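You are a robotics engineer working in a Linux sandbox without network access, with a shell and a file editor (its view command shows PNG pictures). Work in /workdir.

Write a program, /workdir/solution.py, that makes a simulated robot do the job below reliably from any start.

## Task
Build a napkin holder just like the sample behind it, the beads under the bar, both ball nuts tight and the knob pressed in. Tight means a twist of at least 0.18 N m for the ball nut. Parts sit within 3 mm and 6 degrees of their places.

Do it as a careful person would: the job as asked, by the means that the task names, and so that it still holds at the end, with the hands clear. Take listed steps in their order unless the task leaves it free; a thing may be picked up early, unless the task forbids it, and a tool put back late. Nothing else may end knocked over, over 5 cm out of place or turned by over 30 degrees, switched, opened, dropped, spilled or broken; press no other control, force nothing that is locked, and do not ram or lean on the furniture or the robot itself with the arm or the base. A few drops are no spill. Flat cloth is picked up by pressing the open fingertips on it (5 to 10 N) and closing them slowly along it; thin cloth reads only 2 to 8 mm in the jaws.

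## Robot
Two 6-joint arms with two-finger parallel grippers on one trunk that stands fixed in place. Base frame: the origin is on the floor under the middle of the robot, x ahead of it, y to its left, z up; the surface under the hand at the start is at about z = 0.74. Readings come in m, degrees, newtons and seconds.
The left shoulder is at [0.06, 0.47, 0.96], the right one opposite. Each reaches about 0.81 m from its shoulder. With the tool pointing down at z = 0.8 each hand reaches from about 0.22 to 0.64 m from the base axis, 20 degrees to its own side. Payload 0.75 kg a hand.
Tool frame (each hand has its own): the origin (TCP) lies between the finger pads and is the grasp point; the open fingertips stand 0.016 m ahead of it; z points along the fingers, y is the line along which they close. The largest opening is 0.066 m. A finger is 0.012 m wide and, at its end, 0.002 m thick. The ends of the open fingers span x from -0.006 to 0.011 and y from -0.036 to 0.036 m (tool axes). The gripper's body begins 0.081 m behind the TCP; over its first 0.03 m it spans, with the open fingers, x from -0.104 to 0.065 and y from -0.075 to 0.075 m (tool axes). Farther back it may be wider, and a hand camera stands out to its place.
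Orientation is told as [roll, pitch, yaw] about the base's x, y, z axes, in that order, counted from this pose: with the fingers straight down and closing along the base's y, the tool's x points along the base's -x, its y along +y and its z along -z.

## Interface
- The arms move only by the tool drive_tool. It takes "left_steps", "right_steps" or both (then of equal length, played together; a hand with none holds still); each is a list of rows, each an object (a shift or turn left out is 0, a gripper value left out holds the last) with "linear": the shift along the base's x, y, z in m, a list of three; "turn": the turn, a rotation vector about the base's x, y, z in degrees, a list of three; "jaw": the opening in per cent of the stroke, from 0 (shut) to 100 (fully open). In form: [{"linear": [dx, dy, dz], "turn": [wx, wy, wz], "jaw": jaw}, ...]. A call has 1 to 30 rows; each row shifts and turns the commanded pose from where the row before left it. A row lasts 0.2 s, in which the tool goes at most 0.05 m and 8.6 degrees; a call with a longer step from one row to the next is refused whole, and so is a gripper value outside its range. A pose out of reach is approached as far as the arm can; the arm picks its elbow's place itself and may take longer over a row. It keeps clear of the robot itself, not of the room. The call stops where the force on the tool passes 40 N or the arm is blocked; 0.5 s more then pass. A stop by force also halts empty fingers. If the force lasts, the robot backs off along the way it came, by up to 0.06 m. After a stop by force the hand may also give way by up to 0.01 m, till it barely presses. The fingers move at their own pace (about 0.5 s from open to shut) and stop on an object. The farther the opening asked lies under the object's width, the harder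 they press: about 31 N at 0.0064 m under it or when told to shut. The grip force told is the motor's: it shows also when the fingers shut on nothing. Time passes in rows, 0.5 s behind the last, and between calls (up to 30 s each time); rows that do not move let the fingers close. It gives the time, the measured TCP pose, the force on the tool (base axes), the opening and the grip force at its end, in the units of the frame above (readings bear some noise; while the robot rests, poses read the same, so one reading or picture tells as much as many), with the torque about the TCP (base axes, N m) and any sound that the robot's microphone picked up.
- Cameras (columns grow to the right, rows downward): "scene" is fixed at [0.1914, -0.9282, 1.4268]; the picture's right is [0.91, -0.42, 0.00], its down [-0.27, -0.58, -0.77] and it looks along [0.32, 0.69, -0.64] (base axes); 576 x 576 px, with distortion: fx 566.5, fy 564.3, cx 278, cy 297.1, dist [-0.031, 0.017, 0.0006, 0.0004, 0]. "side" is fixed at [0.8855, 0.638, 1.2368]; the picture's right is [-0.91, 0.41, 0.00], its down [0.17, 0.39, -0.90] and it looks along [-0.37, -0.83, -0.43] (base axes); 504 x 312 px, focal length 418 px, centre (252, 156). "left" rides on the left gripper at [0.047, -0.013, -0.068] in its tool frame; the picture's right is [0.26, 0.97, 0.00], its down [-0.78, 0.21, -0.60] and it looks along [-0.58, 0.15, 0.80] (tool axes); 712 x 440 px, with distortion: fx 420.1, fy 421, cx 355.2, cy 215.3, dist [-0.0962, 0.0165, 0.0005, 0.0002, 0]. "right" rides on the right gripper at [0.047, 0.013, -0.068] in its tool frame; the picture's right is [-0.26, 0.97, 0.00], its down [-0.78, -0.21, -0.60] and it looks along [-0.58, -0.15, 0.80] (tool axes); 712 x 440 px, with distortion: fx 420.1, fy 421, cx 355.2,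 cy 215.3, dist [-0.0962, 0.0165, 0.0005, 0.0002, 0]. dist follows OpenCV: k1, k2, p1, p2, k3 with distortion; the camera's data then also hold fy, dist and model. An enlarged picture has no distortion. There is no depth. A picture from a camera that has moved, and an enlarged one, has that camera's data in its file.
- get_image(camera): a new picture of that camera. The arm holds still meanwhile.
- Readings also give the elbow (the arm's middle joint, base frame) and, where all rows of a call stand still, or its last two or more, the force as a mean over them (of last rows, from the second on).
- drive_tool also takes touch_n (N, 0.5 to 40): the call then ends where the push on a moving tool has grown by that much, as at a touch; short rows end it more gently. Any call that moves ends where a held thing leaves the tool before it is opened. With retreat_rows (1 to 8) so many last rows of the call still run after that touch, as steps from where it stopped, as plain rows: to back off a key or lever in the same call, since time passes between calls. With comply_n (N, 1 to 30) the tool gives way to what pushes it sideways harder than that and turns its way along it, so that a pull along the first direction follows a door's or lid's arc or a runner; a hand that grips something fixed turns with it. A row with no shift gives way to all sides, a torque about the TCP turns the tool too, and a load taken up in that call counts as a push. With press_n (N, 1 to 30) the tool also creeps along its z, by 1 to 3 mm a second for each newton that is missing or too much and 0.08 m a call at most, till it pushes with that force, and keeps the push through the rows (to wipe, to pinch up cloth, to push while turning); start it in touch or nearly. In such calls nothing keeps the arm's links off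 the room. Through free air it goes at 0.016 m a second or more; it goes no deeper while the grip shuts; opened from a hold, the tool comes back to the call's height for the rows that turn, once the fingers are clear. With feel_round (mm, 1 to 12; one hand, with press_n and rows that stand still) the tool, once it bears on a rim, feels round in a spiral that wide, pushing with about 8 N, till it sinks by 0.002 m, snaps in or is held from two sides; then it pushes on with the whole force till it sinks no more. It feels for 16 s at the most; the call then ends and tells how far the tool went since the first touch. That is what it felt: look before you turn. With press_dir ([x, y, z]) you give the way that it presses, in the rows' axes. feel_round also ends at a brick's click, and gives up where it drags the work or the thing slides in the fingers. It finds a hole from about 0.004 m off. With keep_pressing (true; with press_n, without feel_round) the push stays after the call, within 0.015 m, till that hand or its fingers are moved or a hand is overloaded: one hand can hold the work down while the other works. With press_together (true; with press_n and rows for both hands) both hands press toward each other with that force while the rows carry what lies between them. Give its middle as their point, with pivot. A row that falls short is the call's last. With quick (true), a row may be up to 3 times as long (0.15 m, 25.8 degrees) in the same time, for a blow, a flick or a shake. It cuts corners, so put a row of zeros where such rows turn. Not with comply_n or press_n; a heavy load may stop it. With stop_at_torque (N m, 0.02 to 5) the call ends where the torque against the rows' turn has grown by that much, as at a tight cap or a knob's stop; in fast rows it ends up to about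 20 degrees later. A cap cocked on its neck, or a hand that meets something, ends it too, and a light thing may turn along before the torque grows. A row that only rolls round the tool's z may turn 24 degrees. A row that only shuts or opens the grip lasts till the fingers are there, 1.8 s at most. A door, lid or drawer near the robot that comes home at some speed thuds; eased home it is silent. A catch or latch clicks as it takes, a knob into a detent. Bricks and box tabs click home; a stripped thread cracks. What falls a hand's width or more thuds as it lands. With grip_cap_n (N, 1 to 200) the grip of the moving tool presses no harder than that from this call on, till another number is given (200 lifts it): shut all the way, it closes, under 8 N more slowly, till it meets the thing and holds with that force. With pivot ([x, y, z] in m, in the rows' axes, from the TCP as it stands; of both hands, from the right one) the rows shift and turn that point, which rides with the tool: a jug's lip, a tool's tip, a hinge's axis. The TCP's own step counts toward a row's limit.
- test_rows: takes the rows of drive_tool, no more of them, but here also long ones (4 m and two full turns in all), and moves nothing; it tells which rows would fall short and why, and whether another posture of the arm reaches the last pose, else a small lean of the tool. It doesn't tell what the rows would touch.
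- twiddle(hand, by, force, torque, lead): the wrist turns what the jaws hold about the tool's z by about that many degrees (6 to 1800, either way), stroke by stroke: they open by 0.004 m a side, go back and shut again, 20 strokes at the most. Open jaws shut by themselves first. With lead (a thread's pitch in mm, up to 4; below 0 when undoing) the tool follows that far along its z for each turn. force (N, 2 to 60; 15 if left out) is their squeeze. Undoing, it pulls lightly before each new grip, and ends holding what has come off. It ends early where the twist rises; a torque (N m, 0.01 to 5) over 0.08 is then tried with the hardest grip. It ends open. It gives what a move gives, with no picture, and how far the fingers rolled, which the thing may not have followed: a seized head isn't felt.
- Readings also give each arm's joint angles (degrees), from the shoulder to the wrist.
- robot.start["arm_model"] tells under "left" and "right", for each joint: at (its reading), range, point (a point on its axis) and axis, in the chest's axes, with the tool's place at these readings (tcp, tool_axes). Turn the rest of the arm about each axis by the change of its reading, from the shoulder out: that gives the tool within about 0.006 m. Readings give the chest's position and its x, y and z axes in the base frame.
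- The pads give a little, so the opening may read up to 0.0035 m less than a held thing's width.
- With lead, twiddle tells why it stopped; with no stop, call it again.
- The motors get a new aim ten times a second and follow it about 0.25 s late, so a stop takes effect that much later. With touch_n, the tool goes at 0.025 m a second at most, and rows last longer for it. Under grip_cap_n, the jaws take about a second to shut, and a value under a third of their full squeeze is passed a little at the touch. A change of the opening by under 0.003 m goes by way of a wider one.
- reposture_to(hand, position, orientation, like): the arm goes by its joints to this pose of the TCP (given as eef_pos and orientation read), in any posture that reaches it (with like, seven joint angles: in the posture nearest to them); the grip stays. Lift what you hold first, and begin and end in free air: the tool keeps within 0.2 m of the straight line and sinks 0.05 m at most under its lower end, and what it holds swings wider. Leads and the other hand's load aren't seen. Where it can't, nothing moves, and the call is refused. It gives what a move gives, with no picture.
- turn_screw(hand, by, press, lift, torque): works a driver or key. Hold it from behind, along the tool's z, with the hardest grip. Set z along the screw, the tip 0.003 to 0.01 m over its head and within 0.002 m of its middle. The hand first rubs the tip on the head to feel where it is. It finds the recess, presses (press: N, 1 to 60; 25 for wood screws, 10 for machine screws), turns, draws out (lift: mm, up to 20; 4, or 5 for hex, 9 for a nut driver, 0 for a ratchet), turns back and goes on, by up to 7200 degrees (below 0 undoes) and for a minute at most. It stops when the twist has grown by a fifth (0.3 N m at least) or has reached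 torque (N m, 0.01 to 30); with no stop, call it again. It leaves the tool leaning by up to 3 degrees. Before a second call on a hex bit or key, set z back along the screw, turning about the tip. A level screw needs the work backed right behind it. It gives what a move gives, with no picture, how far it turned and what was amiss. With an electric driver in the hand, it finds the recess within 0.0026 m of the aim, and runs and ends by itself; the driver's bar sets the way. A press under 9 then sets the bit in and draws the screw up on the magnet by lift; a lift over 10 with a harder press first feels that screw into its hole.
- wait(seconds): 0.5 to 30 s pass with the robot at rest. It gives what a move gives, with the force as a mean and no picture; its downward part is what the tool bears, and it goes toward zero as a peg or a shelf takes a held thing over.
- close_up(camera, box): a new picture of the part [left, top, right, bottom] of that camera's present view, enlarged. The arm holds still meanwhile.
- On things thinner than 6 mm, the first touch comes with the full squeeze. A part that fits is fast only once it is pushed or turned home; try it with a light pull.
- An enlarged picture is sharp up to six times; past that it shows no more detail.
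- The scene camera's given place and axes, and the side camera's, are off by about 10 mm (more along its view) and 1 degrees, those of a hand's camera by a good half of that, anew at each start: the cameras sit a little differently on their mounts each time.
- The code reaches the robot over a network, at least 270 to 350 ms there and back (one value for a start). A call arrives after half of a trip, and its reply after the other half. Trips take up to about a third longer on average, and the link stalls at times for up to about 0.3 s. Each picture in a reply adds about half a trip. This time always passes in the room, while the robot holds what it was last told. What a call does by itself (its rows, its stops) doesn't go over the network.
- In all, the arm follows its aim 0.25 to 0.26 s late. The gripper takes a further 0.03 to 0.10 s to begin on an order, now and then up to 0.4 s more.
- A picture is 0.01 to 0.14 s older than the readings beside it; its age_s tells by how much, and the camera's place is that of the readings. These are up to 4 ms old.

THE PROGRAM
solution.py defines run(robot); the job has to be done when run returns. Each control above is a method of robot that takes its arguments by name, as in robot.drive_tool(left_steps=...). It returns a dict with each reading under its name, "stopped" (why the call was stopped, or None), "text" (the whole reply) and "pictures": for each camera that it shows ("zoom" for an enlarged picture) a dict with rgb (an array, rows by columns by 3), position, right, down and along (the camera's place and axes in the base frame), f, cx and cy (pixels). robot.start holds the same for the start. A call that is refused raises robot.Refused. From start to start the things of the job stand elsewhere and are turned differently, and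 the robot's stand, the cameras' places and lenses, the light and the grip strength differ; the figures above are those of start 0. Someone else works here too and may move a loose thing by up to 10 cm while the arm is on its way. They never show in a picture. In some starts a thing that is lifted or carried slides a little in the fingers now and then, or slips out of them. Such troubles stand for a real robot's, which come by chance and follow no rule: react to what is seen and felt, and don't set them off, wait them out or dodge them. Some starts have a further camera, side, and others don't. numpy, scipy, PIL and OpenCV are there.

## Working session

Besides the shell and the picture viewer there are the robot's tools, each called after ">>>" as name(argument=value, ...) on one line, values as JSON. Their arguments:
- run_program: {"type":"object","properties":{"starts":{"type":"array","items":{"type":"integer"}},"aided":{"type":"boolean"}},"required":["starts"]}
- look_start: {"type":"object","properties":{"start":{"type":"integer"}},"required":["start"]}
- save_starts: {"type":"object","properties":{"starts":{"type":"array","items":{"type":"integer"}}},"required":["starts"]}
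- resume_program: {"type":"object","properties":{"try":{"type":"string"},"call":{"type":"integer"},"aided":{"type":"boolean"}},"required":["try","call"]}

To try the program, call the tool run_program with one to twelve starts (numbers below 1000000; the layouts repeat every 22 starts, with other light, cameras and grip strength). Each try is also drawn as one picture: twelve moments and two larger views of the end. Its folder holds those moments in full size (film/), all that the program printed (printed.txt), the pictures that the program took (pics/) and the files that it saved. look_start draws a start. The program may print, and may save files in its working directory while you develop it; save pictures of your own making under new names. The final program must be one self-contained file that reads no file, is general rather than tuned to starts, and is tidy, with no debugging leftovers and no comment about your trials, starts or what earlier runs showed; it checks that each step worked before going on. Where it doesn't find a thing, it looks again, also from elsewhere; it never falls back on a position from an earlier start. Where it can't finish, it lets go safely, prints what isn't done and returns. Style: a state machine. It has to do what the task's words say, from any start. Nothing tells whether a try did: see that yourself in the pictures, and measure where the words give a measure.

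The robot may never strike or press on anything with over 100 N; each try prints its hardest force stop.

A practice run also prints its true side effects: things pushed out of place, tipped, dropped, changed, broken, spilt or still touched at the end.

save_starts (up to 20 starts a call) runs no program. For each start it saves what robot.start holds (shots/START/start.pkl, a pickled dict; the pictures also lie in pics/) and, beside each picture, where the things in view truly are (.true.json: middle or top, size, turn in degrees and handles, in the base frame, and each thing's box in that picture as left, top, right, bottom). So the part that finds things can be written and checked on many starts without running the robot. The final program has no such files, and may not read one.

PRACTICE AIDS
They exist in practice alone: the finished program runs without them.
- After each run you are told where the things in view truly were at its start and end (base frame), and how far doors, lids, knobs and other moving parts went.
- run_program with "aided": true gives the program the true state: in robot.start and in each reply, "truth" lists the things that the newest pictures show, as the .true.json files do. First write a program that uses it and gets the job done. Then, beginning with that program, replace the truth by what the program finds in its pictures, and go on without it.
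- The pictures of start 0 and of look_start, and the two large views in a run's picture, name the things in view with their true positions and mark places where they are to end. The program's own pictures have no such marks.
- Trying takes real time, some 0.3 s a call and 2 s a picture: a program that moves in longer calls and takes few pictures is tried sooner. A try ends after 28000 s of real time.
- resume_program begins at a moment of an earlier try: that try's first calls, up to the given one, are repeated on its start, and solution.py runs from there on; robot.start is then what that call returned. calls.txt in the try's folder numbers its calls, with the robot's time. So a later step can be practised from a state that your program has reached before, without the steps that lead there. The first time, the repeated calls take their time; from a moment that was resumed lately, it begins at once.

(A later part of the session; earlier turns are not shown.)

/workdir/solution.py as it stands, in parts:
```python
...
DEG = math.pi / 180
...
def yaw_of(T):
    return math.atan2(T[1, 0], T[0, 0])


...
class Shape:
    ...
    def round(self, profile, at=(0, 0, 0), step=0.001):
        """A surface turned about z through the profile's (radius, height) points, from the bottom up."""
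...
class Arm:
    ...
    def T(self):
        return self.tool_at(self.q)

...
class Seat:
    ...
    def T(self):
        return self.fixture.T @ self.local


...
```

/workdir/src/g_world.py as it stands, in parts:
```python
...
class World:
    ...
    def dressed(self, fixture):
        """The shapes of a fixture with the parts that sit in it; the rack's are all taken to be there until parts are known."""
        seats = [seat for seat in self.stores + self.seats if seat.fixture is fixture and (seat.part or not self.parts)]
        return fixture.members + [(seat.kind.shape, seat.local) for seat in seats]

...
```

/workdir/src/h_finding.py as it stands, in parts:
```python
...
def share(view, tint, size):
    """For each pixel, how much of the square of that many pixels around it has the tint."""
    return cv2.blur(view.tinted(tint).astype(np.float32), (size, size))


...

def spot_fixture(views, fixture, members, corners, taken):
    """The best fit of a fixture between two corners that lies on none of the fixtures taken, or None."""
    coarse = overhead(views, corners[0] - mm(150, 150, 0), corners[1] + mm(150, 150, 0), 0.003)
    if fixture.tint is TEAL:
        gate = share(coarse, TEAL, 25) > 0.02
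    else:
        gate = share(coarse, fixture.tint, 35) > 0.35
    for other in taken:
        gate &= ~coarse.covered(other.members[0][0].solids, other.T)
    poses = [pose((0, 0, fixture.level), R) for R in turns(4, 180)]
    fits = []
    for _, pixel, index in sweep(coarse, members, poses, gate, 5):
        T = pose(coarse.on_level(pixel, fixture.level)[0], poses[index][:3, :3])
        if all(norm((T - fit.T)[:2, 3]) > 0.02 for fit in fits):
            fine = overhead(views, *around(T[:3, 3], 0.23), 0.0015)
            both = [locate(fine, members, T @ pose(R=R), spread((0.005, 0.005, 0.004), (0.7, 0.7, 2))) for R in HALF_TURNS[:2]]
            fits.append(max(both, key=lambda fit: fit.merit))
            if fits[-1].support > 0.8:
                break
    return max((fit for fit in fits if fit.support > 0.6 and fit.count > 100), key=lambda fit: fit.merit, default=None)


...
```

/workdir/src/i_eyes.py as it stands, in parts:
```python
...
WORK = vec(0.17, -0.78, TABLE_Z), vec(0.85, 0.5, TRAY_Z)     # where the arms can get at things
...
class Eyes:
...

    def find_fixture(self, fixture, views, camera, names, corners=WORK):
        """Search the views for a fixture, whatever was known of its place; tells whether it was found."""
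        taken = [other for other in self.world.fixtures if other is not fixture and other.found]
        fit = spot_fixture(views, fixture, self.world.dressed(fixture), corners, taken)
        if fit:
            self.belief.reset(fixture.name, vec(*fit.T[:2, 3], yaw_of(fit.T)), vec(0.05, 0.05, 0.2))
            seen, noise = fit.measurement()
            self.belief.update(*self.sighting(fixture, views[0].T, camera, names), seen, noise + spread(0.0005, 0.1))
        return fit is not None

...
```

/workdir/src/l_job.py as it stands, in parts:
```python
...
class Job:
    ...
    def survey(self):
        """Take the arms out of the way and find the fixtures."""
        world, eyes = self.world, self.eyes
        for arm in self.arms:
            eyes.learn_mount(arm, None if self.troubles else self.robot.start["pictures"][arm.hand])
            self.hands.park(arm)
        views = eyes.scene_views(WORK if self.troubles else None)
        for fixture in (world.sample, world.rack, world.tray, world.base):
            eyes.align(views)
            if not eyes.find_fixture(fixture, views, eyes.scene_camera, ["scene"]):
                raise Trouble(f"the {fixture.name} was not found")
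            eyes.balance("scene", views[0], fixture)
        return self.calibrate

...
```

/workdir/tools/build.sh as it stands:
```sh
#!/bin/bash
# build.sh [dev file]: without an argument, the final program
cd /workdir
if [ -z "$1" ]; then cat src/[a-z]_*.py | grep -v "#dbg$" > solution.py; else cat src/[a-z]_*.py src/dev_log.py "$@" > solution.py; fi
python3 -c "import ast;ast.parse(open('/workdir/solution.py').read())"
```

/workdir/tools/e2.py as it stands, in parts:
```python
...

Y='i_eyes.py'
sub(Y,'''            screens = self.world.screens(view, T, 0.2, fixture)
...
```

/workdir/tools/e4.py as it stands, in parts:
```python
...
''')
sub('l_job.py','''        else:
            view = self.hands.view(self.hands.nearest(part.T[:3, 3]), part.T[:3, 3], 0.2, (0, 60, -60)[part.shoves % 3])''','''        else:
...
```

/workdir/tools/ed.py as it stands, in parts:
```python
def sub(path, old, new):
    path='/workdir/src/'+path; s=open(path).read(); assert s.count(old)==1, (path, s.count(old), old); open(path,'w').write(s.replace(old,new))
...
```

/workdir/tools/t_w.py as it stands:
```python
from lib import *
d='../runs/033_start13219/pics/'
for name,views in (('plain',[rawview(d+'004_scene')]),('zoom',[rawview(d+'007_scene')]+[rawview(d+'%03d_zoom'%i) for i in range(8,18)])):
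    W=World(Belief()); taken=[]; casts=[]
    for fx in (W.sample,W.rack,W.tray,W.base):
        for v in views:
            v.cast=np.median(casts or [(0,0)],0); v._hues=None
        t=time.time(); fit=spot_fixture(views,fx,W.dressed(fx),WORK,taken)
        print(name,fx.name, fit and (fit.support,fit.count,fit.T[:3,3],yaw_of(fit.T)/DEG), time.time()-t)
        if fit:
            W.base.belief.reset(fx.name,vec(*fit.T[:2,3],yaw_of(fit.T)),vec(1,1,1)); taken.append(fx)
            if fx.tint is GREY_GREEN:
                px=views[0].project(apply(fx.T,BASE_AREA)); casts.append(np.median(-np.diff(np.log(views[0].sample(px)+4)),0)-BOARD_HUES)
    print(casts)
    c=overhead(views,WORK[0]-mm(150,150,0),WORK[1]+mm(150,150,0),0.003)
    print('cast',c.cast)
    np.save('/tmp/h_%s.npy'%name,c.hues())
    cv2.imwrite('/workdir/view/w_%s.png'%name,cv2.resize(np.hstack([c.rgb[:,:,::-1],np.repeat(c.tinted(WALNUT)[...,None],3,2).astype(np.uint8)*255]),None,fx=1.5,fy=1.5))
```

```bash
cd /workdir/tools; cat > e5.py <<'E'
from ed import *
sub('h_finding.py','''def spot_fixture(views, fixture, members, corners, taken):
    """The best fit of a fixture between two corners that lies on none of the fixtures taken, or None."""''','''def spot_fixture(views, fixture, members, corners, taken, faint):
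    """The best fit of a fixture between two corners that lies on none of the fixtures taken, or None.

    With faint, a trace of its colour is enough for a place to be tried, as in a sheen."""''')
sub('h_finding.py','share(coarse, fixture.tint, 35) > 0.35','share(coarse, fixture.tint, 35) > (0.03 if faint else 0.35)')
sub('i_eyes.py','def find_fixture(self, fixture, views, camera, names, corners=WORK):','def find_fixture(self, fixture, views, camera, names, corners=WORK, faint=False):')
sub('i_eyes.py','self.world.dressed(fixture), corners, taken)','self.world.dressed(fixture), corners, taken, faint)')
sub('l_job.py','''            if not eyes.find_fixture(fixture, views, eyes.scene_camera, ["scene"]):
                raise''','''            if not any(eyes.find_fixture(fixture, views, eyes.scene_camera, ["scene"], faint=faint)
                       for faint in ((False, True) if self.troubles else (False,))):
                raise''')
E
cat ed.py; PYTHONPATH=.:$PYTHONPATH python3 e5.py; diff -r ../src ../bak/src_033; sed -i 's/fit=spot_fixture(views,fx,W.dressed(fx),WORK,taken)/fit=spot_fixture(views,fx,W.dressed(fx),WORK,taken,False) or spot_fixture(views,fx,W.dressed(fx),WORK,taken,True)/' t_w.py; PYTHONPATH=.:$PYTHONPATH timeout 100 python3 t_w.py
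```

```text
def sub(path, old, new):
    path='/workdir/src/'+path; s=open(path).read(); assert s.count(old)==1, (path, s.count(old), old); open(path,'w').write(s.replace(old,new))
def between(path, start, end, new):
    path='/workdir/src/'+path; s=open(path).read(); assert s.count(start)==1,(path,s.count(start),start); a=s.index(start); b=s.index(end,a+1) if end else len(s); open(path,'w').write(s[:a]+new+s[b:])
diff -r ../src/h_finding.py ../bak/src_033/h_finding.py
56,59c56,57
< def spot_fixture(views, fixture, members, corners, taken, faint):
<     """The best fit of a fixture between two corners that lies on none of the fixtures taken, or None.
< 
<     With faint, a trace of its colour is enough for a place to be tried, as in a sheen."""
---
> def spot_fixture(views, fixture, members, corners, taken):
>     """The best fit of a fixture between two corners that lies on none of the fixtures taken, or None."""
64c62
<         gate = share(coarse, fixture.tint, 35) > (0.03 if faint else 0.35)
---
>         gate = share(coarse, fixture.tint, 35) > 0.35
diff -r ../src/i_eyes.py ../bak/src_033/i_eyes.py
62c62
<     def find_fixture(self, fixture, views, camera, names, corners=WORK, faint=False):
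---
>     def find_fixture(self, fixture, views, camera, names, corners=WORK):
65c65
<         fit = spot_fixture(views, fixture, self.world.dressed(fixture), corners, taken, faint)
---
>         fit = spot_fixture(views, fixture, self.world.dressed(fixture), corners, taken)
diff -r ../src/l_job.py ../bak/src_033/l_job.py
49,50c49
<             if not any(eyes.find_fixture(fixture, views, eyes.scene_camera, ["scene"], faint=faint)
<                        for faint in ((False, True) if self.troubles else (False,))):
---
>             if not eyes.find_fixture(fixture, views, eyes.scene_camera, ["scene"]):
plain sample (0.8202323161295162, 964, array([ 0.83, -0.17,  0.79]), -22.100680195420214) 1.2425446510314941
plain rack (0.8146698808131737, 652, array([0.47, 0.09, 0.76]), -0.09392948524468535) 0.6628298759460449
plain tray (0.9702339923667289, 247, array([ 0.45, -0.46,  0.76]), -178.28194502233615) 0.2436528205871582
plain base (0.676809169686002, 357, array([ 0.51, -0.19,  0.76]), 61.049983087845206) 1.4629640579223633
[array([0.07, 0.07]), array([0.07, 0.05])]
cast [0.07 0.06]
zoom sample (0.8674268270650306, 980, array([ 0.83, -0.17,  0.79]), -22.130368832696377) 1.2708425521850586
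zoom rack (0.836773770864163, 667, array([0.47, 0.09, 0.76]), -0.07183903960593638) 0.7296910285949707
zoom tray (0.9717120402312727, 246, array([ 0.45, -0.46,  0.76]), 1.7247678849141315) 0.30296993255615234
zoom base (0.9086097154880712, 352, array([ 0.51, -0.19,  0.76]), 61.03107836994569) 1.3700945377349854
[array([0.07, 0.07]), array([0.07, 0.05])]
cast [0.07 0.06]
```

```bash
cd /workdir; grep -n "is not where it was" -B32 -A14 src/*.py | cut -c1-190; grep -n "def recover" -A28 src/l_job.py; cat runs/033_start13205/printed.txt; ls runs/033_start13205/pics/*.png | tail -42 | xargs -n1 basename | tr '\n' ' '; python3 - <<'E'
import cv2,glob,numpy as np
f=sorted(glob.glob('/workdir/runs/033_start13205/pics/*_left.png'))[-24:]
f=f[::2]
ims=[cv2.putText(cv2.resize(cv2.imread(x),None,fx=.6,fy=.6),x[-12:-9],(5,20),0,.7,(0,255,0),2) for x in f]
cv2.imwrite('/workdir/view/l.png',np.vstack([np.hstack(ims[i:i+3]) for i in range(0,12,3)]))
E
```

```text
src/k_hands.py-97-        low = height < max(0.034, relief.top(target, 3) + 0.012 - apply(T, TIP)[2])
src/k_hands.py-98-        cost = (np.maximum(np.abs(np.arctan2(seen[:, 1], seen[:, 2])) / DEG - 17, 0) / 4) ** 2 + 9 * low
src/k_hands.py-99-        cost += 15 * np.linalg.norm((poses - T)[:, :3, 3], axis=1)
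src/k_hands.py-100-        cost += arm.strain(poses) + crowding(relief, shifted(poses, -UP * 0.012), jaw, 0.0)
src/k_hands.py-101-        self.travel(arm, poses[cost.argmin()] if np.isfinite(cost.min()) else shifted(T, UP * 0.04), jaw)
src/k_hands.py-102-        return self.eyes.look(arm)
src/k_hands.py-103-
src/k_hands.py-104-    def sight(self, arm, fixture, insist=True):
src/k_hands.py-105-        """Make sure of how the held part sits and of the fixture's place, if need be from nearby where more of that shows."""
src/k_hands.py-106-        eyes, start = self.eyes, arm.tool_at(arm.planned)
src/k_hands.py-107-        view = eyes.look(arm)
src/k_hands.py-108-        if arm.held:
src/k_hands.py-109-            eyes.check_hold(view, arm)
src/k_hands.py-110-            if arm.held.kind is KNOB:
src/k_hands.py-111-                eyes.follow_bar(view)
src/k_hands.py-112-            if arm.width < arm.held.grasp.width - 0.0036:
src/k_hands.py-113-                raise Trouble(f"the {arm.held.kind.name} has slid in the fingers")
src/k_hands.py-114-        if fixture in view.marks or not insist and eyes.outline_shown(view, fixture, view.T) < 150:
src/k_hands.py-115-            return
src/k_hands.py-116-        relief, gaze, choices = Relief(self.world.things()), view.rays(view.centre - (0, 0.35 * view.f[1]))[0], []
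src/k_hands.py-117-        for up, share in itertools.product((0.03, 0.06, 0.1), (0, 0.25, 0.5, 0.75, 1)):
src/k_hands.py-118-            offset = (fixture.T - view.T)[:3, 3] - UP * up
src/k_hands.py-119-            shift = UP * up + share * (offset - gaze * offset[2] / min(gaze[2], -0.4)) * vec(1, 1, 0)
src/k_hands.py-120-            q = arm.joints_for(shifted(start, shift))
src/k_hands.py-121-            if q is not None and self.headroom(arm, [q], relief, arm.width) > 0.004:
src/k_hands.py-122-                shown = eyes.outline_shown(view, fixture, shifted(view.T, shift))
src/k_hands.py-123-                choices += [(1000 * norm(shift) - min(shown, 220), shifted(start, shift))] * (shown > 85)
src/k_hands.py-124-        for _, T in sorted(choices, key=lambda choice: choice[0])[:6:2]:
src/k_hands.py-125-            self.go(arm, T)
src/k_hands.py-126-            if fixture in eyes.look(arm).marks:
src/k_hands.py-127-                return self.go(arm, start, height=0.008)
src/k_hands.py-128-        if choices or fixture is self.world.base:
src/k_hands.py:129:            raise Trouble(f"the {fixture.name} is not where it was")
src/k_hands.py-130-
src/k_hands.py-131-    def poise(self, arm, T):
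src/k_hands.py-132-        """From nearby, come over the pose and down into it, ready to go on down."""
src/k_hands.py-133-        q, offset = arm.joints_for(T, 6 * DEG), apply(arm.T, TIP) - apply(T, TIP)
src/k_hands.py-134-        if q is None:
src/k_hands.py-135-            raise Trouble(f"the {arm.hand} hand cannot get there")
src/k_hands.py-136-        over = arm.joints_for(shifted(T, UP * offset[2]), 6 * DEG) if offset[2] > 0.012 and norm(offset[:2]) > 0.005 else None
src/k_hands.py-137-        path = [] if over is None else arm.swing(arm.planned, over, 0.025) + [over]
src/k_hands.py-138-        arm.drive(path + arm.swing(arm.planned if over is None else over, q, 0.025), run_up=arm.sides(q, -UP))
src/k_hands.py-139-
src/k_hands.py-140-    def lower(self, arm, depth, pace=0.004):
src/k_hands.py-141-        count = max(math.ceil(abs(depth) / pace), 1)
src/k_hands.py-142-        if arm.slide([-UP * depth / count] * count, rest=1)["stopped"]:
src/k_hands.py-143-            raise Trouble(f"the {arm.hand} hand ran into something")
--
src/k_hands.py-148-        arm.drive(self.above(arm, arm.T, height, 0.006), rest=1)
src/k_hands.py-149-
src/k_hands.py-150-    def descend(self, arm, point, level, pace=0.005):
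src/k_hands.py-151-        """Go down till the point of the tool is at the level or is held up; tells by how much it stays above."""
src/k_hands.py-152-        spare, depth = 0.008, apply(arm.T, point)[2] - level
src/k_hands.py-153-        for _ in range(4):
src/k_hands.py-154-            if depth < 0.0008 or spare < 0:
src/k_hands.py-155-                break
src/k_hands.py-156-            self.lower(arm, depth, pace)
src/k_hands.py-157-            depth = apply(arm.T, point)[2] - level
src/k_hands.py-158-            spare -= depth
src/k_hands.py-159-        return depth
src/k_hands.py-160-
src/k_hands.py-161-    def come_down(self, arm, T, point, within=0.0008, clear=0.0):
src/k_hands.py-162-        """Go straight down into the pose from above it, where the tool is clear; tells by how much the tool stays short."""
src/k_hands.py-163-        self.poise(arm, shifted(T, UP * max(clear, 0.02)))
src/k_hands.py-164-        if clear > 0.02:
src/k_hands.py-165-            arm.settle(shifted(T, UP * clear), point, 0.002)
src/k_hands.py-166-            self.lower(arm, clear - 0.02, 0.007)
src/k_hands.py-167-        arm.settle(shifted(T, UP * 0.02), point, within)
src/k_hands.py-168-        short = self.descend(arm, point, apply(T, point)[2])
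src/k_hands.py-169-        log("down", difference(arm.T @ pose(point), T @ pose(point)) * U6, arm.force)  #dbg
src/k_hands.py-170-        return short
src/k_hands.py-171-
src/k_hands.py-172-    # taking and leaving
src/k_hands.py-173-
src/k_hands.py-174-    def regard(self, view, part, reach=0.03):
src/k_hands.py-175-        """Make sure of a loose part's place in a view."""
src/k_hands.py-176-        if not self.eyes.refind(view, part, reach):
src/k_hands.py-177-            if self.eyes.displays(view, part):
src/k_hands.py-178-                self.eyes.refuted.append((part.kind, part.T[:3, 3]))
src/k_hands.py-179-            part.lose()
src/k_hands.py:180:            raise Trouble(f"a {part.kind.name} is not where it was")
src/k_hands.py-181-
src/k_hands.py-182-    def approach(self, arm, T, part, jaw):
src/k_hands.py-183-        """Hover over T and make sure of the part's place: from there, or else from farther off."""
src/k_hands.py-184-        view = self.hover(arm, T, apply(T, TIP), jaw)
src/k_hands.py-185-        if self.eyes.displays(view, part) and self.eyes.refind(view, part, 0.03):
src/k_hands.py-186-            return
src/k_hands.py-187-        start = arm.tool_at(arm.planned)
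src/k_hands.py-188-        self.regard(self.view(arm, part.T[:3, 3], 0.22) or view, part)
src/k_hands.py-189-        self.go(arm, start, jaw)
src/k_hands.py-190-
src/k_hands.py-191-    def pick(self, move):
src/k_hands.py-192-        """Take the part, or find that it lies otherwise than the move supposed."""
src/k_hands.py-193-        arm, part, plain = move.arm, move.part, move.grasp.plain
src/k_hands.py-194-        for _ in range(3):
--
src/l_job.py-215-        if drag:
src/l_job.py-216-            log("DRAG", drag.arm.hand, "%.1f/%.1f" % (drag.effort, drag.cost), drag.shift * 1e3)  #dbg
src/l_job.py-217-            self.hands.drag(drag)
src/l_job.py-218-        elif self.move:
src/l_job.py-219-            return self.pick
src/l_job.py-220-        else:
src/l_job.py-221-            part.shoves, part.stuck = part.shoves + 1, True
src/l_job.py-222-            views = (self.hands.view(arm, part.T[:3, 3], distance, (0, 60, -60)[part.shoves % 3])
src/l_job.py-223-                     for arm in self.arms[::1 if part.shoves % 4 < 2 else -1] for distance in (0.22, 0.32))
src/l_job.py-224-            for view in itertools.islice(filter(None, views), 1):
src/l_job.py-225-                if self.eyes.displays(view, part):
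src/l_job.py-226-                    self.hands.regard(view, part)
src/l_job.py-227-        return self.choose
src/l_job.py-228-
src/l_job.py-229-    def shift_base(self):
src/l_job.py-230-        """Clear the way for the base, and draw it within reach."""
src/l_job.py-231-        world, pulls = self.world, self.way
src/l_job.py-232-        self.pulls, self.seat = self.pulls + 1, None
src/l_job.py-233-        outline = np.vstack([apply(T, BASE_AREA) for _, T in pulls])
src/l_job.py-234-        swept = cKDTree(outline[:, :2])
src/l_job.py-235-        log("PULLS", [int(r) for r, _ in pulls], difference(pulls[-1][1], world.base.T) * U6)  #dbg
src/l_job.py-236-        for part in world.things(*world.fixtures):
src/l_job.py-237-            points = apply(part.T, part.kind.bulk)
src/l_job.py-238-            if not part.seat and points[:, 2].min() < TABLE_Z + 0.012 and swept.query(points[:, :2])[0].min() < 0.012:
src/l_job.py-239-                self.move = self.planner.stow(part, lambda points: swept.query(points[..., :2])[0] > 0.03)
src/l_job.py-240-                if self.move:
src/l_job.py-241-                    return self.pick
src/l_job.py-242-        rod = pulls[0][0]
src/l_job.py-243-        arm = self.hands.pull(rod, [T for _, T in itertools.takewhile(lambda pull: pull[0] == rod, pulls[:5])])
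src/l_job.py-244-        view = self.hands.view(arm, world.base.T[:3, 3], 0.3, 0, 20)
src/l_job.py-245-        log("base", difference(world.base.T, pulls[-1][1]) * U6)  #dbg
src/l_job.py-246-        if not view or world.base not in view.marks:
src/l_job.py:247:            raise Trouble("the base is not where it was drawn")
src/l_job.py-248-        return self.choose
src/l_job.py-249-
src/l_job.py-250-    def pick(self):
src/l_job.py-251-        return self.carry if self.hands.pick(self.move) else self.choose
src/l_job.py-252-
src/l_job.py-253-    def carry(self):
src/l_job.py-254-        move = self.move
src/l_job.py-255-        self.arm, self.seat = move.arm, move.seat
src/l_job.py-256-        if not move.seat:
src/l_job.py-257-            self.hands.set_down(move.arm, move.spot)
src/l_job.py-258-            return self.choose
src/l_job.py-259-        if move.part.kind is NUT:
src/l_job.py-260-            self.hands.start_nut(move.arm, move.seat)
src/l_job.py-261-            return self.screw
128:    def recover(self):
129-        """Get one's bearings again after a trouble. A part in hand is to be taken anew, but for the knob, which cannot stand."""
130-        world, eyes = self.world, self.eyes
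131-        for arm in self.arms:
132-            arm.planned = arm.q
133-        if not world.parts:
134-            return self.survey
135-        fixture = self.seat.fixture if self.seat else world.base
136-        arm = self.hands.nearest(fixture.T[:3, 3])
137-        if not arm.held:
138-            return self.take_stock
139-        for turn in (0, 45, -45):
140-            view = self.hands.view(arm, fixture.T[:3, 3], 0.36, turn)
141-            if view and fixture in view.marks:
142-                part = arm.held
143-                part.failed.append((arm, part.grasp))
144-                part.grasp = Grasp(part.grasp.T, min(part.grasp.width, arm.width + 0.002), fitting=part.kind is KNOB)
145-                return self.choose
146-            if view and eyes.find_fixture(fixture, [view], arm.camera_function(arm.q), arm.names, around(fixture.T[:3, 3], 0.1)):
147-                return self.calibrate
148-        return self.take_stock
149-
150-    # the work
151-
152-    def choose(self):
153-        """Decide what to do next."""
154-        world, planner = self.world, self.planner
155-        done = sum(seat.done for seat in world.seats)
156-        if done > self.progress:
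a collar is not where it was
the rack is not where it was
the rack is not where it was
the rack is not where it was
the rack is not where it was
the rack is not where it was
the rack is not where it was
the rack is not where it was
the rack is not where it was
the rack is not where it was
Not done: pale spindle, pale spindle, dark spindle, name plate, rail, rail, collar, collar, ball nut, ball nut, knob
487_left.png 490_left.png 501_right.png 504_left.png 513_left.png 515_left.png 517_left.png 519_left.png 521_left.png 523_left.png 525_left.png 527_left.png 529_left.png 531_left.png 533_left.png 535_left.png 537_left.png 540_left.png 542_left.png 544_left.png 546_left.png 548_left.png 550_left.png 552_left.png 554_left.png 556_left.png 558_left.png 560_left.png 562_left.png 564_left.png 566_left.png 568_left.png 570_left.png 572_left.png 574_left.png 577_left.png 579_left.png 581_left.png 583_left.png 585_left.png 587_left.png 589_left.png 
```

View /workdir/view/l.png

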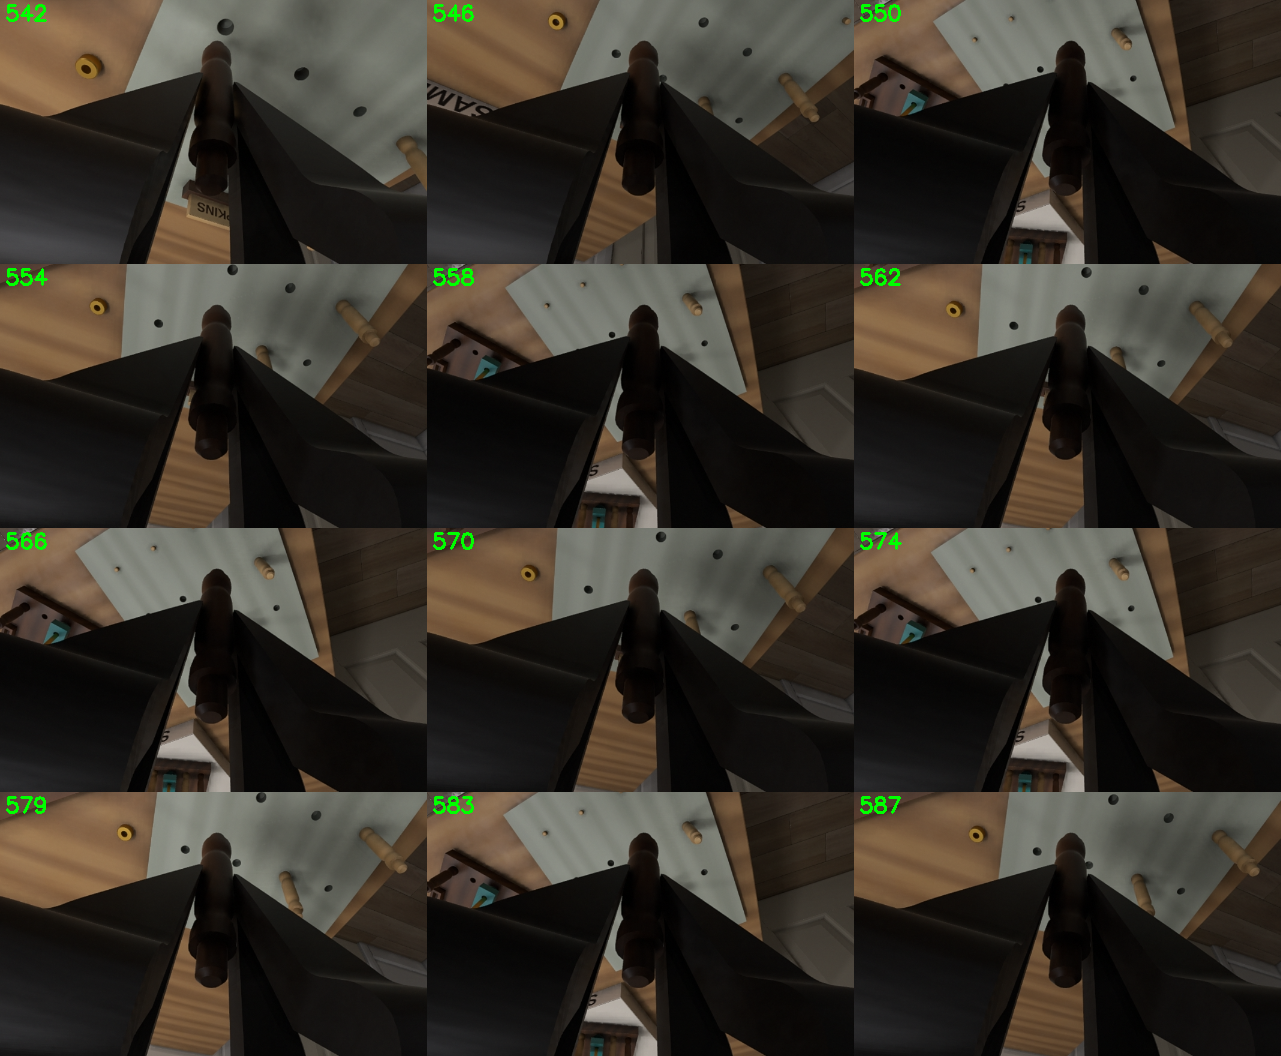

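```bash
cd /workdir; grep -n "^class " src/l_job.py; tail -8 src/l_job.py; tools/build.sh; cp solution.py bak/solution_034_final.py; C=$(grep -o "^class [A-Za-z]*" src/l_job.py | tail -1 | cut -d' ' -f2); cat >> solution.py <<E


def _halt(self):
    print("base", self.world.base.T[:3, 3], yaw_of(self.world.base.T) / DEG)
    for part in self.world.parts:
        print(part.kind.name, None if part.local is None else np.round(part.T[:3, 3], 4))
    raise SystemError("practice build: halted on purpose after the survey")


$C.choose = _halt
E
tail -3 solution.py
```

```text
10:class Job:
                self.hands.put_down(arm, move and move.spot)
        for arm in self.arms:
            self.hands.park(arm)


def run(robot):
    job = Job(robot)
    job.run(job.survey)


Job.choose = _halt
```

>>> run_program(starts=[13219])

```text
start 13219: the program crashed; ended at 73 s after 48 calls; force stops 0; side effects: none; picture: runs/034_start13219/film.png
truly, at the start (base frame, m): holder base middle [0.525, -0.186, 0.796], turned 61.0 degrees; teal bead middle [0.378, 0.182, 0.762], turned -90.0 degrees; teal bead middle [0.388, 0.115, 0.762], turned -87.0 degrees; teal weight bar middle [0.571, -0.452, 0.762], turned -88.0 degrees; name plate middle [0.594, 0.099, 0.774], turned -90.0 degrees; dark spindle middle [0.523, 0.183, 0.786], turned -90.0 degrees; dark spindle middle [0.524, 0.015, 0.786], turned -90.0 degrees; dark spindle middle [0.453, 0.126, 0.786], turned -90.0 degrees; dark spindle middle [0.454, 0.07, 0.786], turned -90.0 degrees; pale spindle middle [0.523, 0.127, 0.786], turned -90.0 degrees; pale spindle middle [0.524, 0.071, 0.786], turned -90.0 degrees; pale spindle middle [0.453, 0.182, 0.786], turned -90.0 degrees; pale spindle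 middle [0.454, 0.014, 0.786], turned -90.0 degrees; top rail middle [0.487, -0.531, 0.762], turned -85.0 degrees; top rail middle [0.441, -0.456, 0.762], turned -88.0 degrees; brass collar middle [0.308, 0.016, 0.744], turned -74.0 degrees
truly, at the end (base frame, m): holder base middle [0.525, -0.186, 0.796], turned 61.0 degrees; teal bead middle [0.378, 0.182, 0.762], turned -90.0 degrees; teal bead middle [0.388, 0.115, 0.762], turned -87.0 degrees; teal weight bar middle [0.571, -0.452, 0.762], turned -88.0 degrees; name plate middle [0.594, 0.099, 0.774], turned -90.0 degrees; dark spindle middle [0.523, 0.183, 0.786], turned -90.0 degrees; dark spindle middle [0.524, 0.015, 0.786], turned -90.0 degrees; dark spindle middle [0.453, 0.126, 0.786], turned -90.0 degrees; dark spindle middle [0.454, 0.07, 0.786], turned -90.0 degrees; pale spindle middle [0.523, 0.127, 0.786], turned -90.0 degrees; pale spindle middle [0.524, 0.071, 0.786], turned -90.0 degrees; pale spindle middle [0.453, 0.182, 0.786], turned -90.0 degrees; pale spindle middle [0.454, 0.014, 0.786], turned -90.0 degrees; top rail middle [0.487, -0.531, 0.762], turned -85.0 degrees; top rail middle [0.441, -0.456, 0.762], turned -88.0 degrees; brass collar middle [0.308, 0.016, 0.744], turned -74.0 degrees
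the base was not found
base [ 0.52006553 -0.19161516  0.76      ] 60.76270603691921
bead [0.3869 0.1106 0.762 ]
bead [0.3763 0.1758 0.7654]
bar [ 0.563  -0.457   0.7611]
dark spindle [0.4511 0.0652 0.786 ]
pale spindle [0.4508 0.0092 0.786 ]
pale spindle [0.4518 0.1772 0.786 ]
dark spindle [0.4515 0.1212 0.786 ]
dark spindle [0.5208 0.0087 0.786 ]
pale spindle [0.5211 0.0647 0.786 ]
pale spindle [0.5215 0.1207 0.786 ]
dark spindle [0.5218 0.1767 0.786 ]
name plate [0.5913 0.0923 0.7738]
rail [ 0.4784 -0.5348  0.7617]
rail [ 0.4335 -0.4604  0.7616]
collar [0.604  0.2175 0.744 ]
collar [0.3055 0.0125 0.744 ]
ball nut [ 0.3493 -0.4096  0.7685]
ball nut [ 0.3402 -0.5196  0.7685]
knob [ 0.3587 -0.4624  0.756 ]
Traceback (most recent call last):
  File "solution.py", line 3119, in run
    job.run(job.survey)
    ~~~~~~~^^^^^^^^^^^^
  File "solution.py", line 2806, in run
    state = state()
  File "solution.py", line 3126, in _halt
    raise SystemError("practice build: halted on purpose after the survey")
SystemError: practice build: halted on purpose after the survey
```

```bash
cd /workdir; tools/build.sh; cmp solution.py bak/solution_034_final.py && echo restored; cp -r src bak/src_034; grep -c "_halt\|#dbg" solution.py; grep -n "    def look" -A48 src/i_eyes.py | cut -c1-200; grep -n "\.sight(" -B6 -A6 src/*.py | cut -c1-200; grep -c "rack is not where" runs/03[0-3]*/printed.txt | grep -v ":0"; grep -n "PATIENCE" src/*.py
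```

```text
restored
0
124:    def look(self, arm):
125-        """Take a picture with the hand's camera and learn from the fixtures in it; view.marks lists those made out."""
126-        view = self.hand_view(arm)
127-        camera = arm.camera_function(arm.q)
128-        report = []  #dbg
129-        for fixture in self.world.fixtures[:3]:
130-            self.belief.loosen(fixture.name, fixture.loose)
131-            function, names = self.sighting(fixture, view.T, camera, arm.names)
132-            T, doubt = self.belief.predict(function, names)
133-            if self.outline_shown(view, fixture, view.T) < 70:
134-                continue
135-            members, screens = self.world.landmarks(view, fixture)
136-            floor = spread(0.0002, 0.04, view.T[:3, 3], T)
137-            doubt = doubt * 2 + floor * 4
138-            fit = locate(view, members, T, doubt, screens, np.trace(doubt[:3, :3]) > 0.003 ** 2)
139-            if fit.support < 0.7:
140-                shifted_fit = locate(view, members, T, doubt + spread((0.012, 0.012, 1e-4), (0.01, 0.01, 5)), screens)
141-                if shifted_fit.support > max(fit.support + 0.12, 0.65) and shifted_fit.count > 100:
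142-                    fit = shifted_fit
143-                    self.belief.loosen(fixture.name, vec(0.02, 0.02, 0.15))
144-                    report.append("shifted")  #dbg
145-            seen, noise = fit.measurement()
146-            surprise = -1  #dbg
147-            if fit.support > 0.55:
148-                surprise = self.belief.update(function, names, seen, noise + floor, 30)
149-                if surprise > 30 and fit.support > 0.7:
150-                    self.belief.loosen(fixture.name, vec(0.005, 0.005, 0.05))
151-                    surprise = self.belief.update(function, names, seen, noise + floor, 60)
152-                    report.append("loosened")  #dbg
153-                if surprise < 60:
154-                    view.marks.append(fixture)
155-                view.T = arm.T @ arm.mount
156-                self.balance(arm.hand, view, fixture)
157-            report.append("%s %.2f/%d/%.0f" % (fixture.name, fit.support, fit.count, surprise))  #dbg
158-        log("look", arm.hand, *report)  #dbg
159-        note_view(self, arm, view)  #dbg
160-        return view
161-
162-    def check_hold(self, view, arm):
163-        """Measure how the held part sits in the fingers; tells whether it could be made out."""
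164-        part = arm.held
165-        pad = apply(arm.T, TIP - mm(0, 0, 3))
166-        fit = None
167-        fits = []  #dbg
168-        for shift, turn, enough in ((0.001, 2.0, 0.8), (0.004, 9.0, 0.7), (0.012, 9.0, 0)):
169-            axes = np.kron(np.eye(2), arm.T[:3, :3])
170-            turns_by = 0.02 if part.kind is NUT else vec(0.35, 1, 0.35) * turn
171-            doubt = carried(axes @ spread((shift, 0.0004, shift), turns_by) @ axes.T, pad, part.T[:3, 3])
172-            other = locate(view, part.members, part.T, doubt, (), shift > 0.002)
src/k_hands.py-317-        part, entry, drift = arm.held, seat.entries[0], np.zeros(3)
src/k_hands.py-318-        span, foot = part.kind.high[0] * (part.kind.length > 0.06), -placed[2, :3] * part.kind.depth
src/k_hands.py-319-
src/k_hands.py-320-        def tool(offset=0.0):
src/k_hands.py-321-            return shifted(seat.T @ placed, UP * (entry + 0.006) + offset) @ inv(part.local)
src/k_hands.py-322-        self.travel(arm, tool(), height=0.016)
src/k_hands.py:323:        self.sight(arm, seat.fixture)
src/k_hands.py-324-        for attempt, probe in enumerate(PROBES):
src/k_hands.py-325-            self.poise(arm, tool(probe - drift))
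src/k_hands.py:326:            self.sight(arm, seat.fixture, attempt % 3 == 2)
src/k_hands.py-327-            arm.settle(tool(probe - drift), apply(part.local, foot), 0.0006, span)
src/k_hands.py-328-            if self.sink(arm, seat, entry):
src/k_hands.py-329-                return
src/k_hands.py-330-            drift += 0.4 * (apply(part.T, foot) - seat.T[:3, 3] - probe) * vec(1, 1, 0)
src/k_hands.py-331-            drift *= min(1.0, 0.001 / norm(drift))
src/k_hands.py-332-            self.rise(arm, 0.012)
--
src/k_hands.py-381-                 for grasp, (cost, T) in options(arm, pose(point) @ UPRIGHT, POKES, relief, 0.022, marks=marks_of(seat)).items()]
src/k_hands.py-382-        if not found:
src/k_hands.py-383-            return None
src/k_hands.py-384-        _, arm, T = min(found, key=lambda item: item[0])
src/k_hands.py-385-        local, arm.snapped = inv(seat.fixture.T) @ T, False
src/k_hands.py-386-        self.travel(arm, T, 0.0, 0.035)
src/k_hands.py:387:        self.sight(arm, seat.fixture)
src/k_hands.py-388-        self.come_down(arm, shifted(seat.fixture.T @ local, -UP * 0.002), TIP)
src/k_hands.py-389-        self.push(arm, seat)
src/k_hands.py-390-        arm.relax(0.0)
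src/k_hands.py-391-        return arm
src/k_hands.py-392-
src/k_hands.py-393-    # screwing
--
src/k_hands.py-481-        found = options(arm, pose(places[0]) @ UPRIGHT, grasps, Relief(self.world.things()), 0.03, tight=True)
src/k_hands.py-482-        found = [(cost + grasp.cost + min(arm.strain(shifted(T, offset)), 9), T) for grasp, (cost, T) in found.items()]
src/k_hands.py-483-        if not found:
src/k_hands.py-484-            raise Trouble("the base's rod cannot be reached")
src/k_hands.py-485-        T = min(found, key=lambda item: item[0])[1]
src/k_hands.py-486-        self.travel(arm, T, jaw, ROD_TOP + BASE_Z + 0.025 + 0.015 * capped - apply(T, TIP)[2])
src/k_hands.py:487:        self.sight(arm, base)
src/k_hands.py-488-        self.come_down(arm, shifted(T, apply(base.T, RODS[rod]) - places[0]), TIP, 0.0015)
src/k_hands.py-489-        arm.play([], 0.0)
src/k_hands.py-490-        if abs(arm.width - thickness) > 0.003:
src/k_hands.py-491-            arm.play([], jaw)
src/k_hands.py-492-            raise Trouble("the fingers did not close on the base's rod")
src/k_hands.py-493-        start, path, goal = arm.T, [], base.T
runs/030_start6616/printed.txt:2
runs/033_start13205/printed.txt:9
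src/l_job.py:5:PATIENCE = 9        # how many troubles in a row are borne before the job is given up
src/l_job.py:36:                state = None if state == self.leave else self.recover if self.troubles < PATIENCE else self.leave
src/l_job.py:124:            self.troubles += PATIENCE // 3
```

```bash
cd /workdir; ls runs/033_start13202/film; python3 - <<'E'
import cv2,numpy as np
im=cv2.imread('/workdir/runs/033_start13202/film.png'); print(im.shape)
E
for s in 13202 13214 13208 13203 13217 13204 13209 13211 13213; do echo "$s: $(tail -3 runs/033_start$s/printed.txt | tr '\n' '|')"; done
```

```text
00_0s.png
01_57s.png
02_112s.png
03_209s.png
04_335s.png
05_514s.png
06_705s.png
07_922s.png
08_1135s.png
09_1398s.png
10_1723s.png
11_2116s.png
(1000, 1280, 3)
13202: a ball nut has withstood 0.202 N m|a ball nut has withstood 0.204 N m|The holder is built.|
13214: a ball nut has withstood 0.204 N m|a ball nut has withstood 0.192 N m|The holder is built.|
13208: a ball nut has withstood 0.222 N m|a ball nut has withstood 0.223 N m|The holder is built.|
13203: a ball nut has withstood 0.192 N m|a ball nut has withstood 0.213 N m|The holder is built.|
13217: a ball nut has withstood 0.189 N m|a ball nut has withstood 0.211 N m|The holder is built.|
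13204: a ball nut has withstood 0.224 N m|a ball nut has withstood 0.193 N m|The holder is built.|
13209: a ball nut has withstood 0.212 N m|a ball nut has withstood 0.215 N m|The holder is built.|
13211: a ball nut has withstood 0.214 N m|a ball nut has withstood 0.199 N m|The holder is built.|
13213: a ball nut has withstood 0.184 N m|a ball nut has withstood 0.190 N m|The holder is built.|
```

View /workdir/runs/033_start13202/film.png

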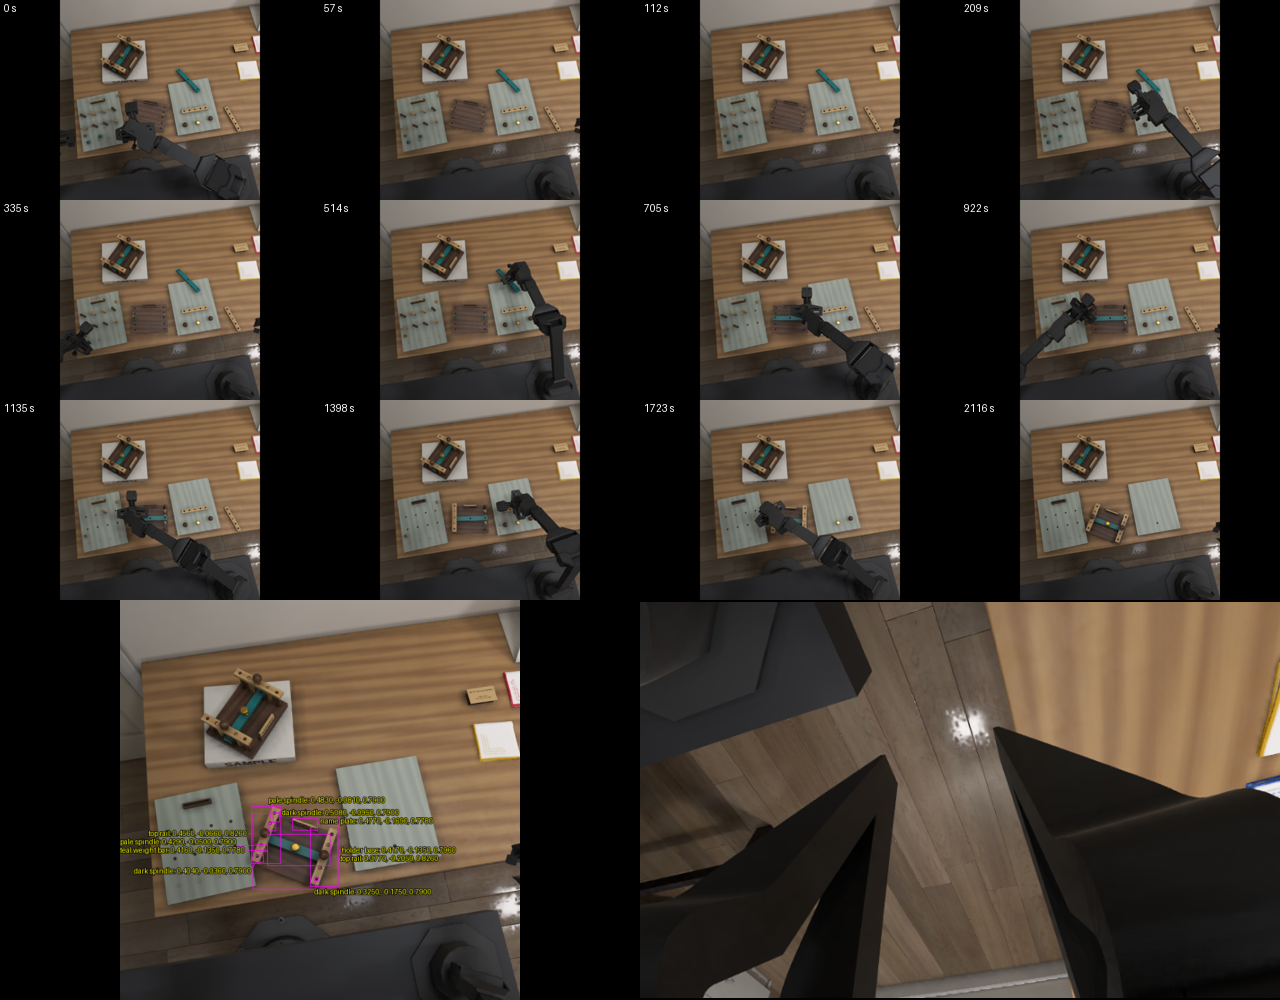

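```bash
cd /workdir; python3 - <<'E'
import cv2,glob,numpy as np
ims=[]
for s in (13202,13214,13208,13203,13217,13204,13209,13211,13213):
    im=cv2.imread(sorted(glob.glob(f'runs/033_start{s}/film/11_*.png'))[0]); h,w=im.shape[:2]
    c=im[int(.12*h):int(.85*h),int(.05*w):int(.9*w)]
    c=cv2.resize(c,(640,550),interpolation=cv2.INTER_CUBIC); c=(255*(c/255.)**.75).astype(np.uint8)
    ims.append(cv2.putText(c,str(s),(5,22),0,.8,(0,255,0),2))
cv2.imwrite('view/e.png',np.vstack([np.hstack(ims[i:i+3]) for i in (0,3,6)]))
E
```

```text
(no output)
```

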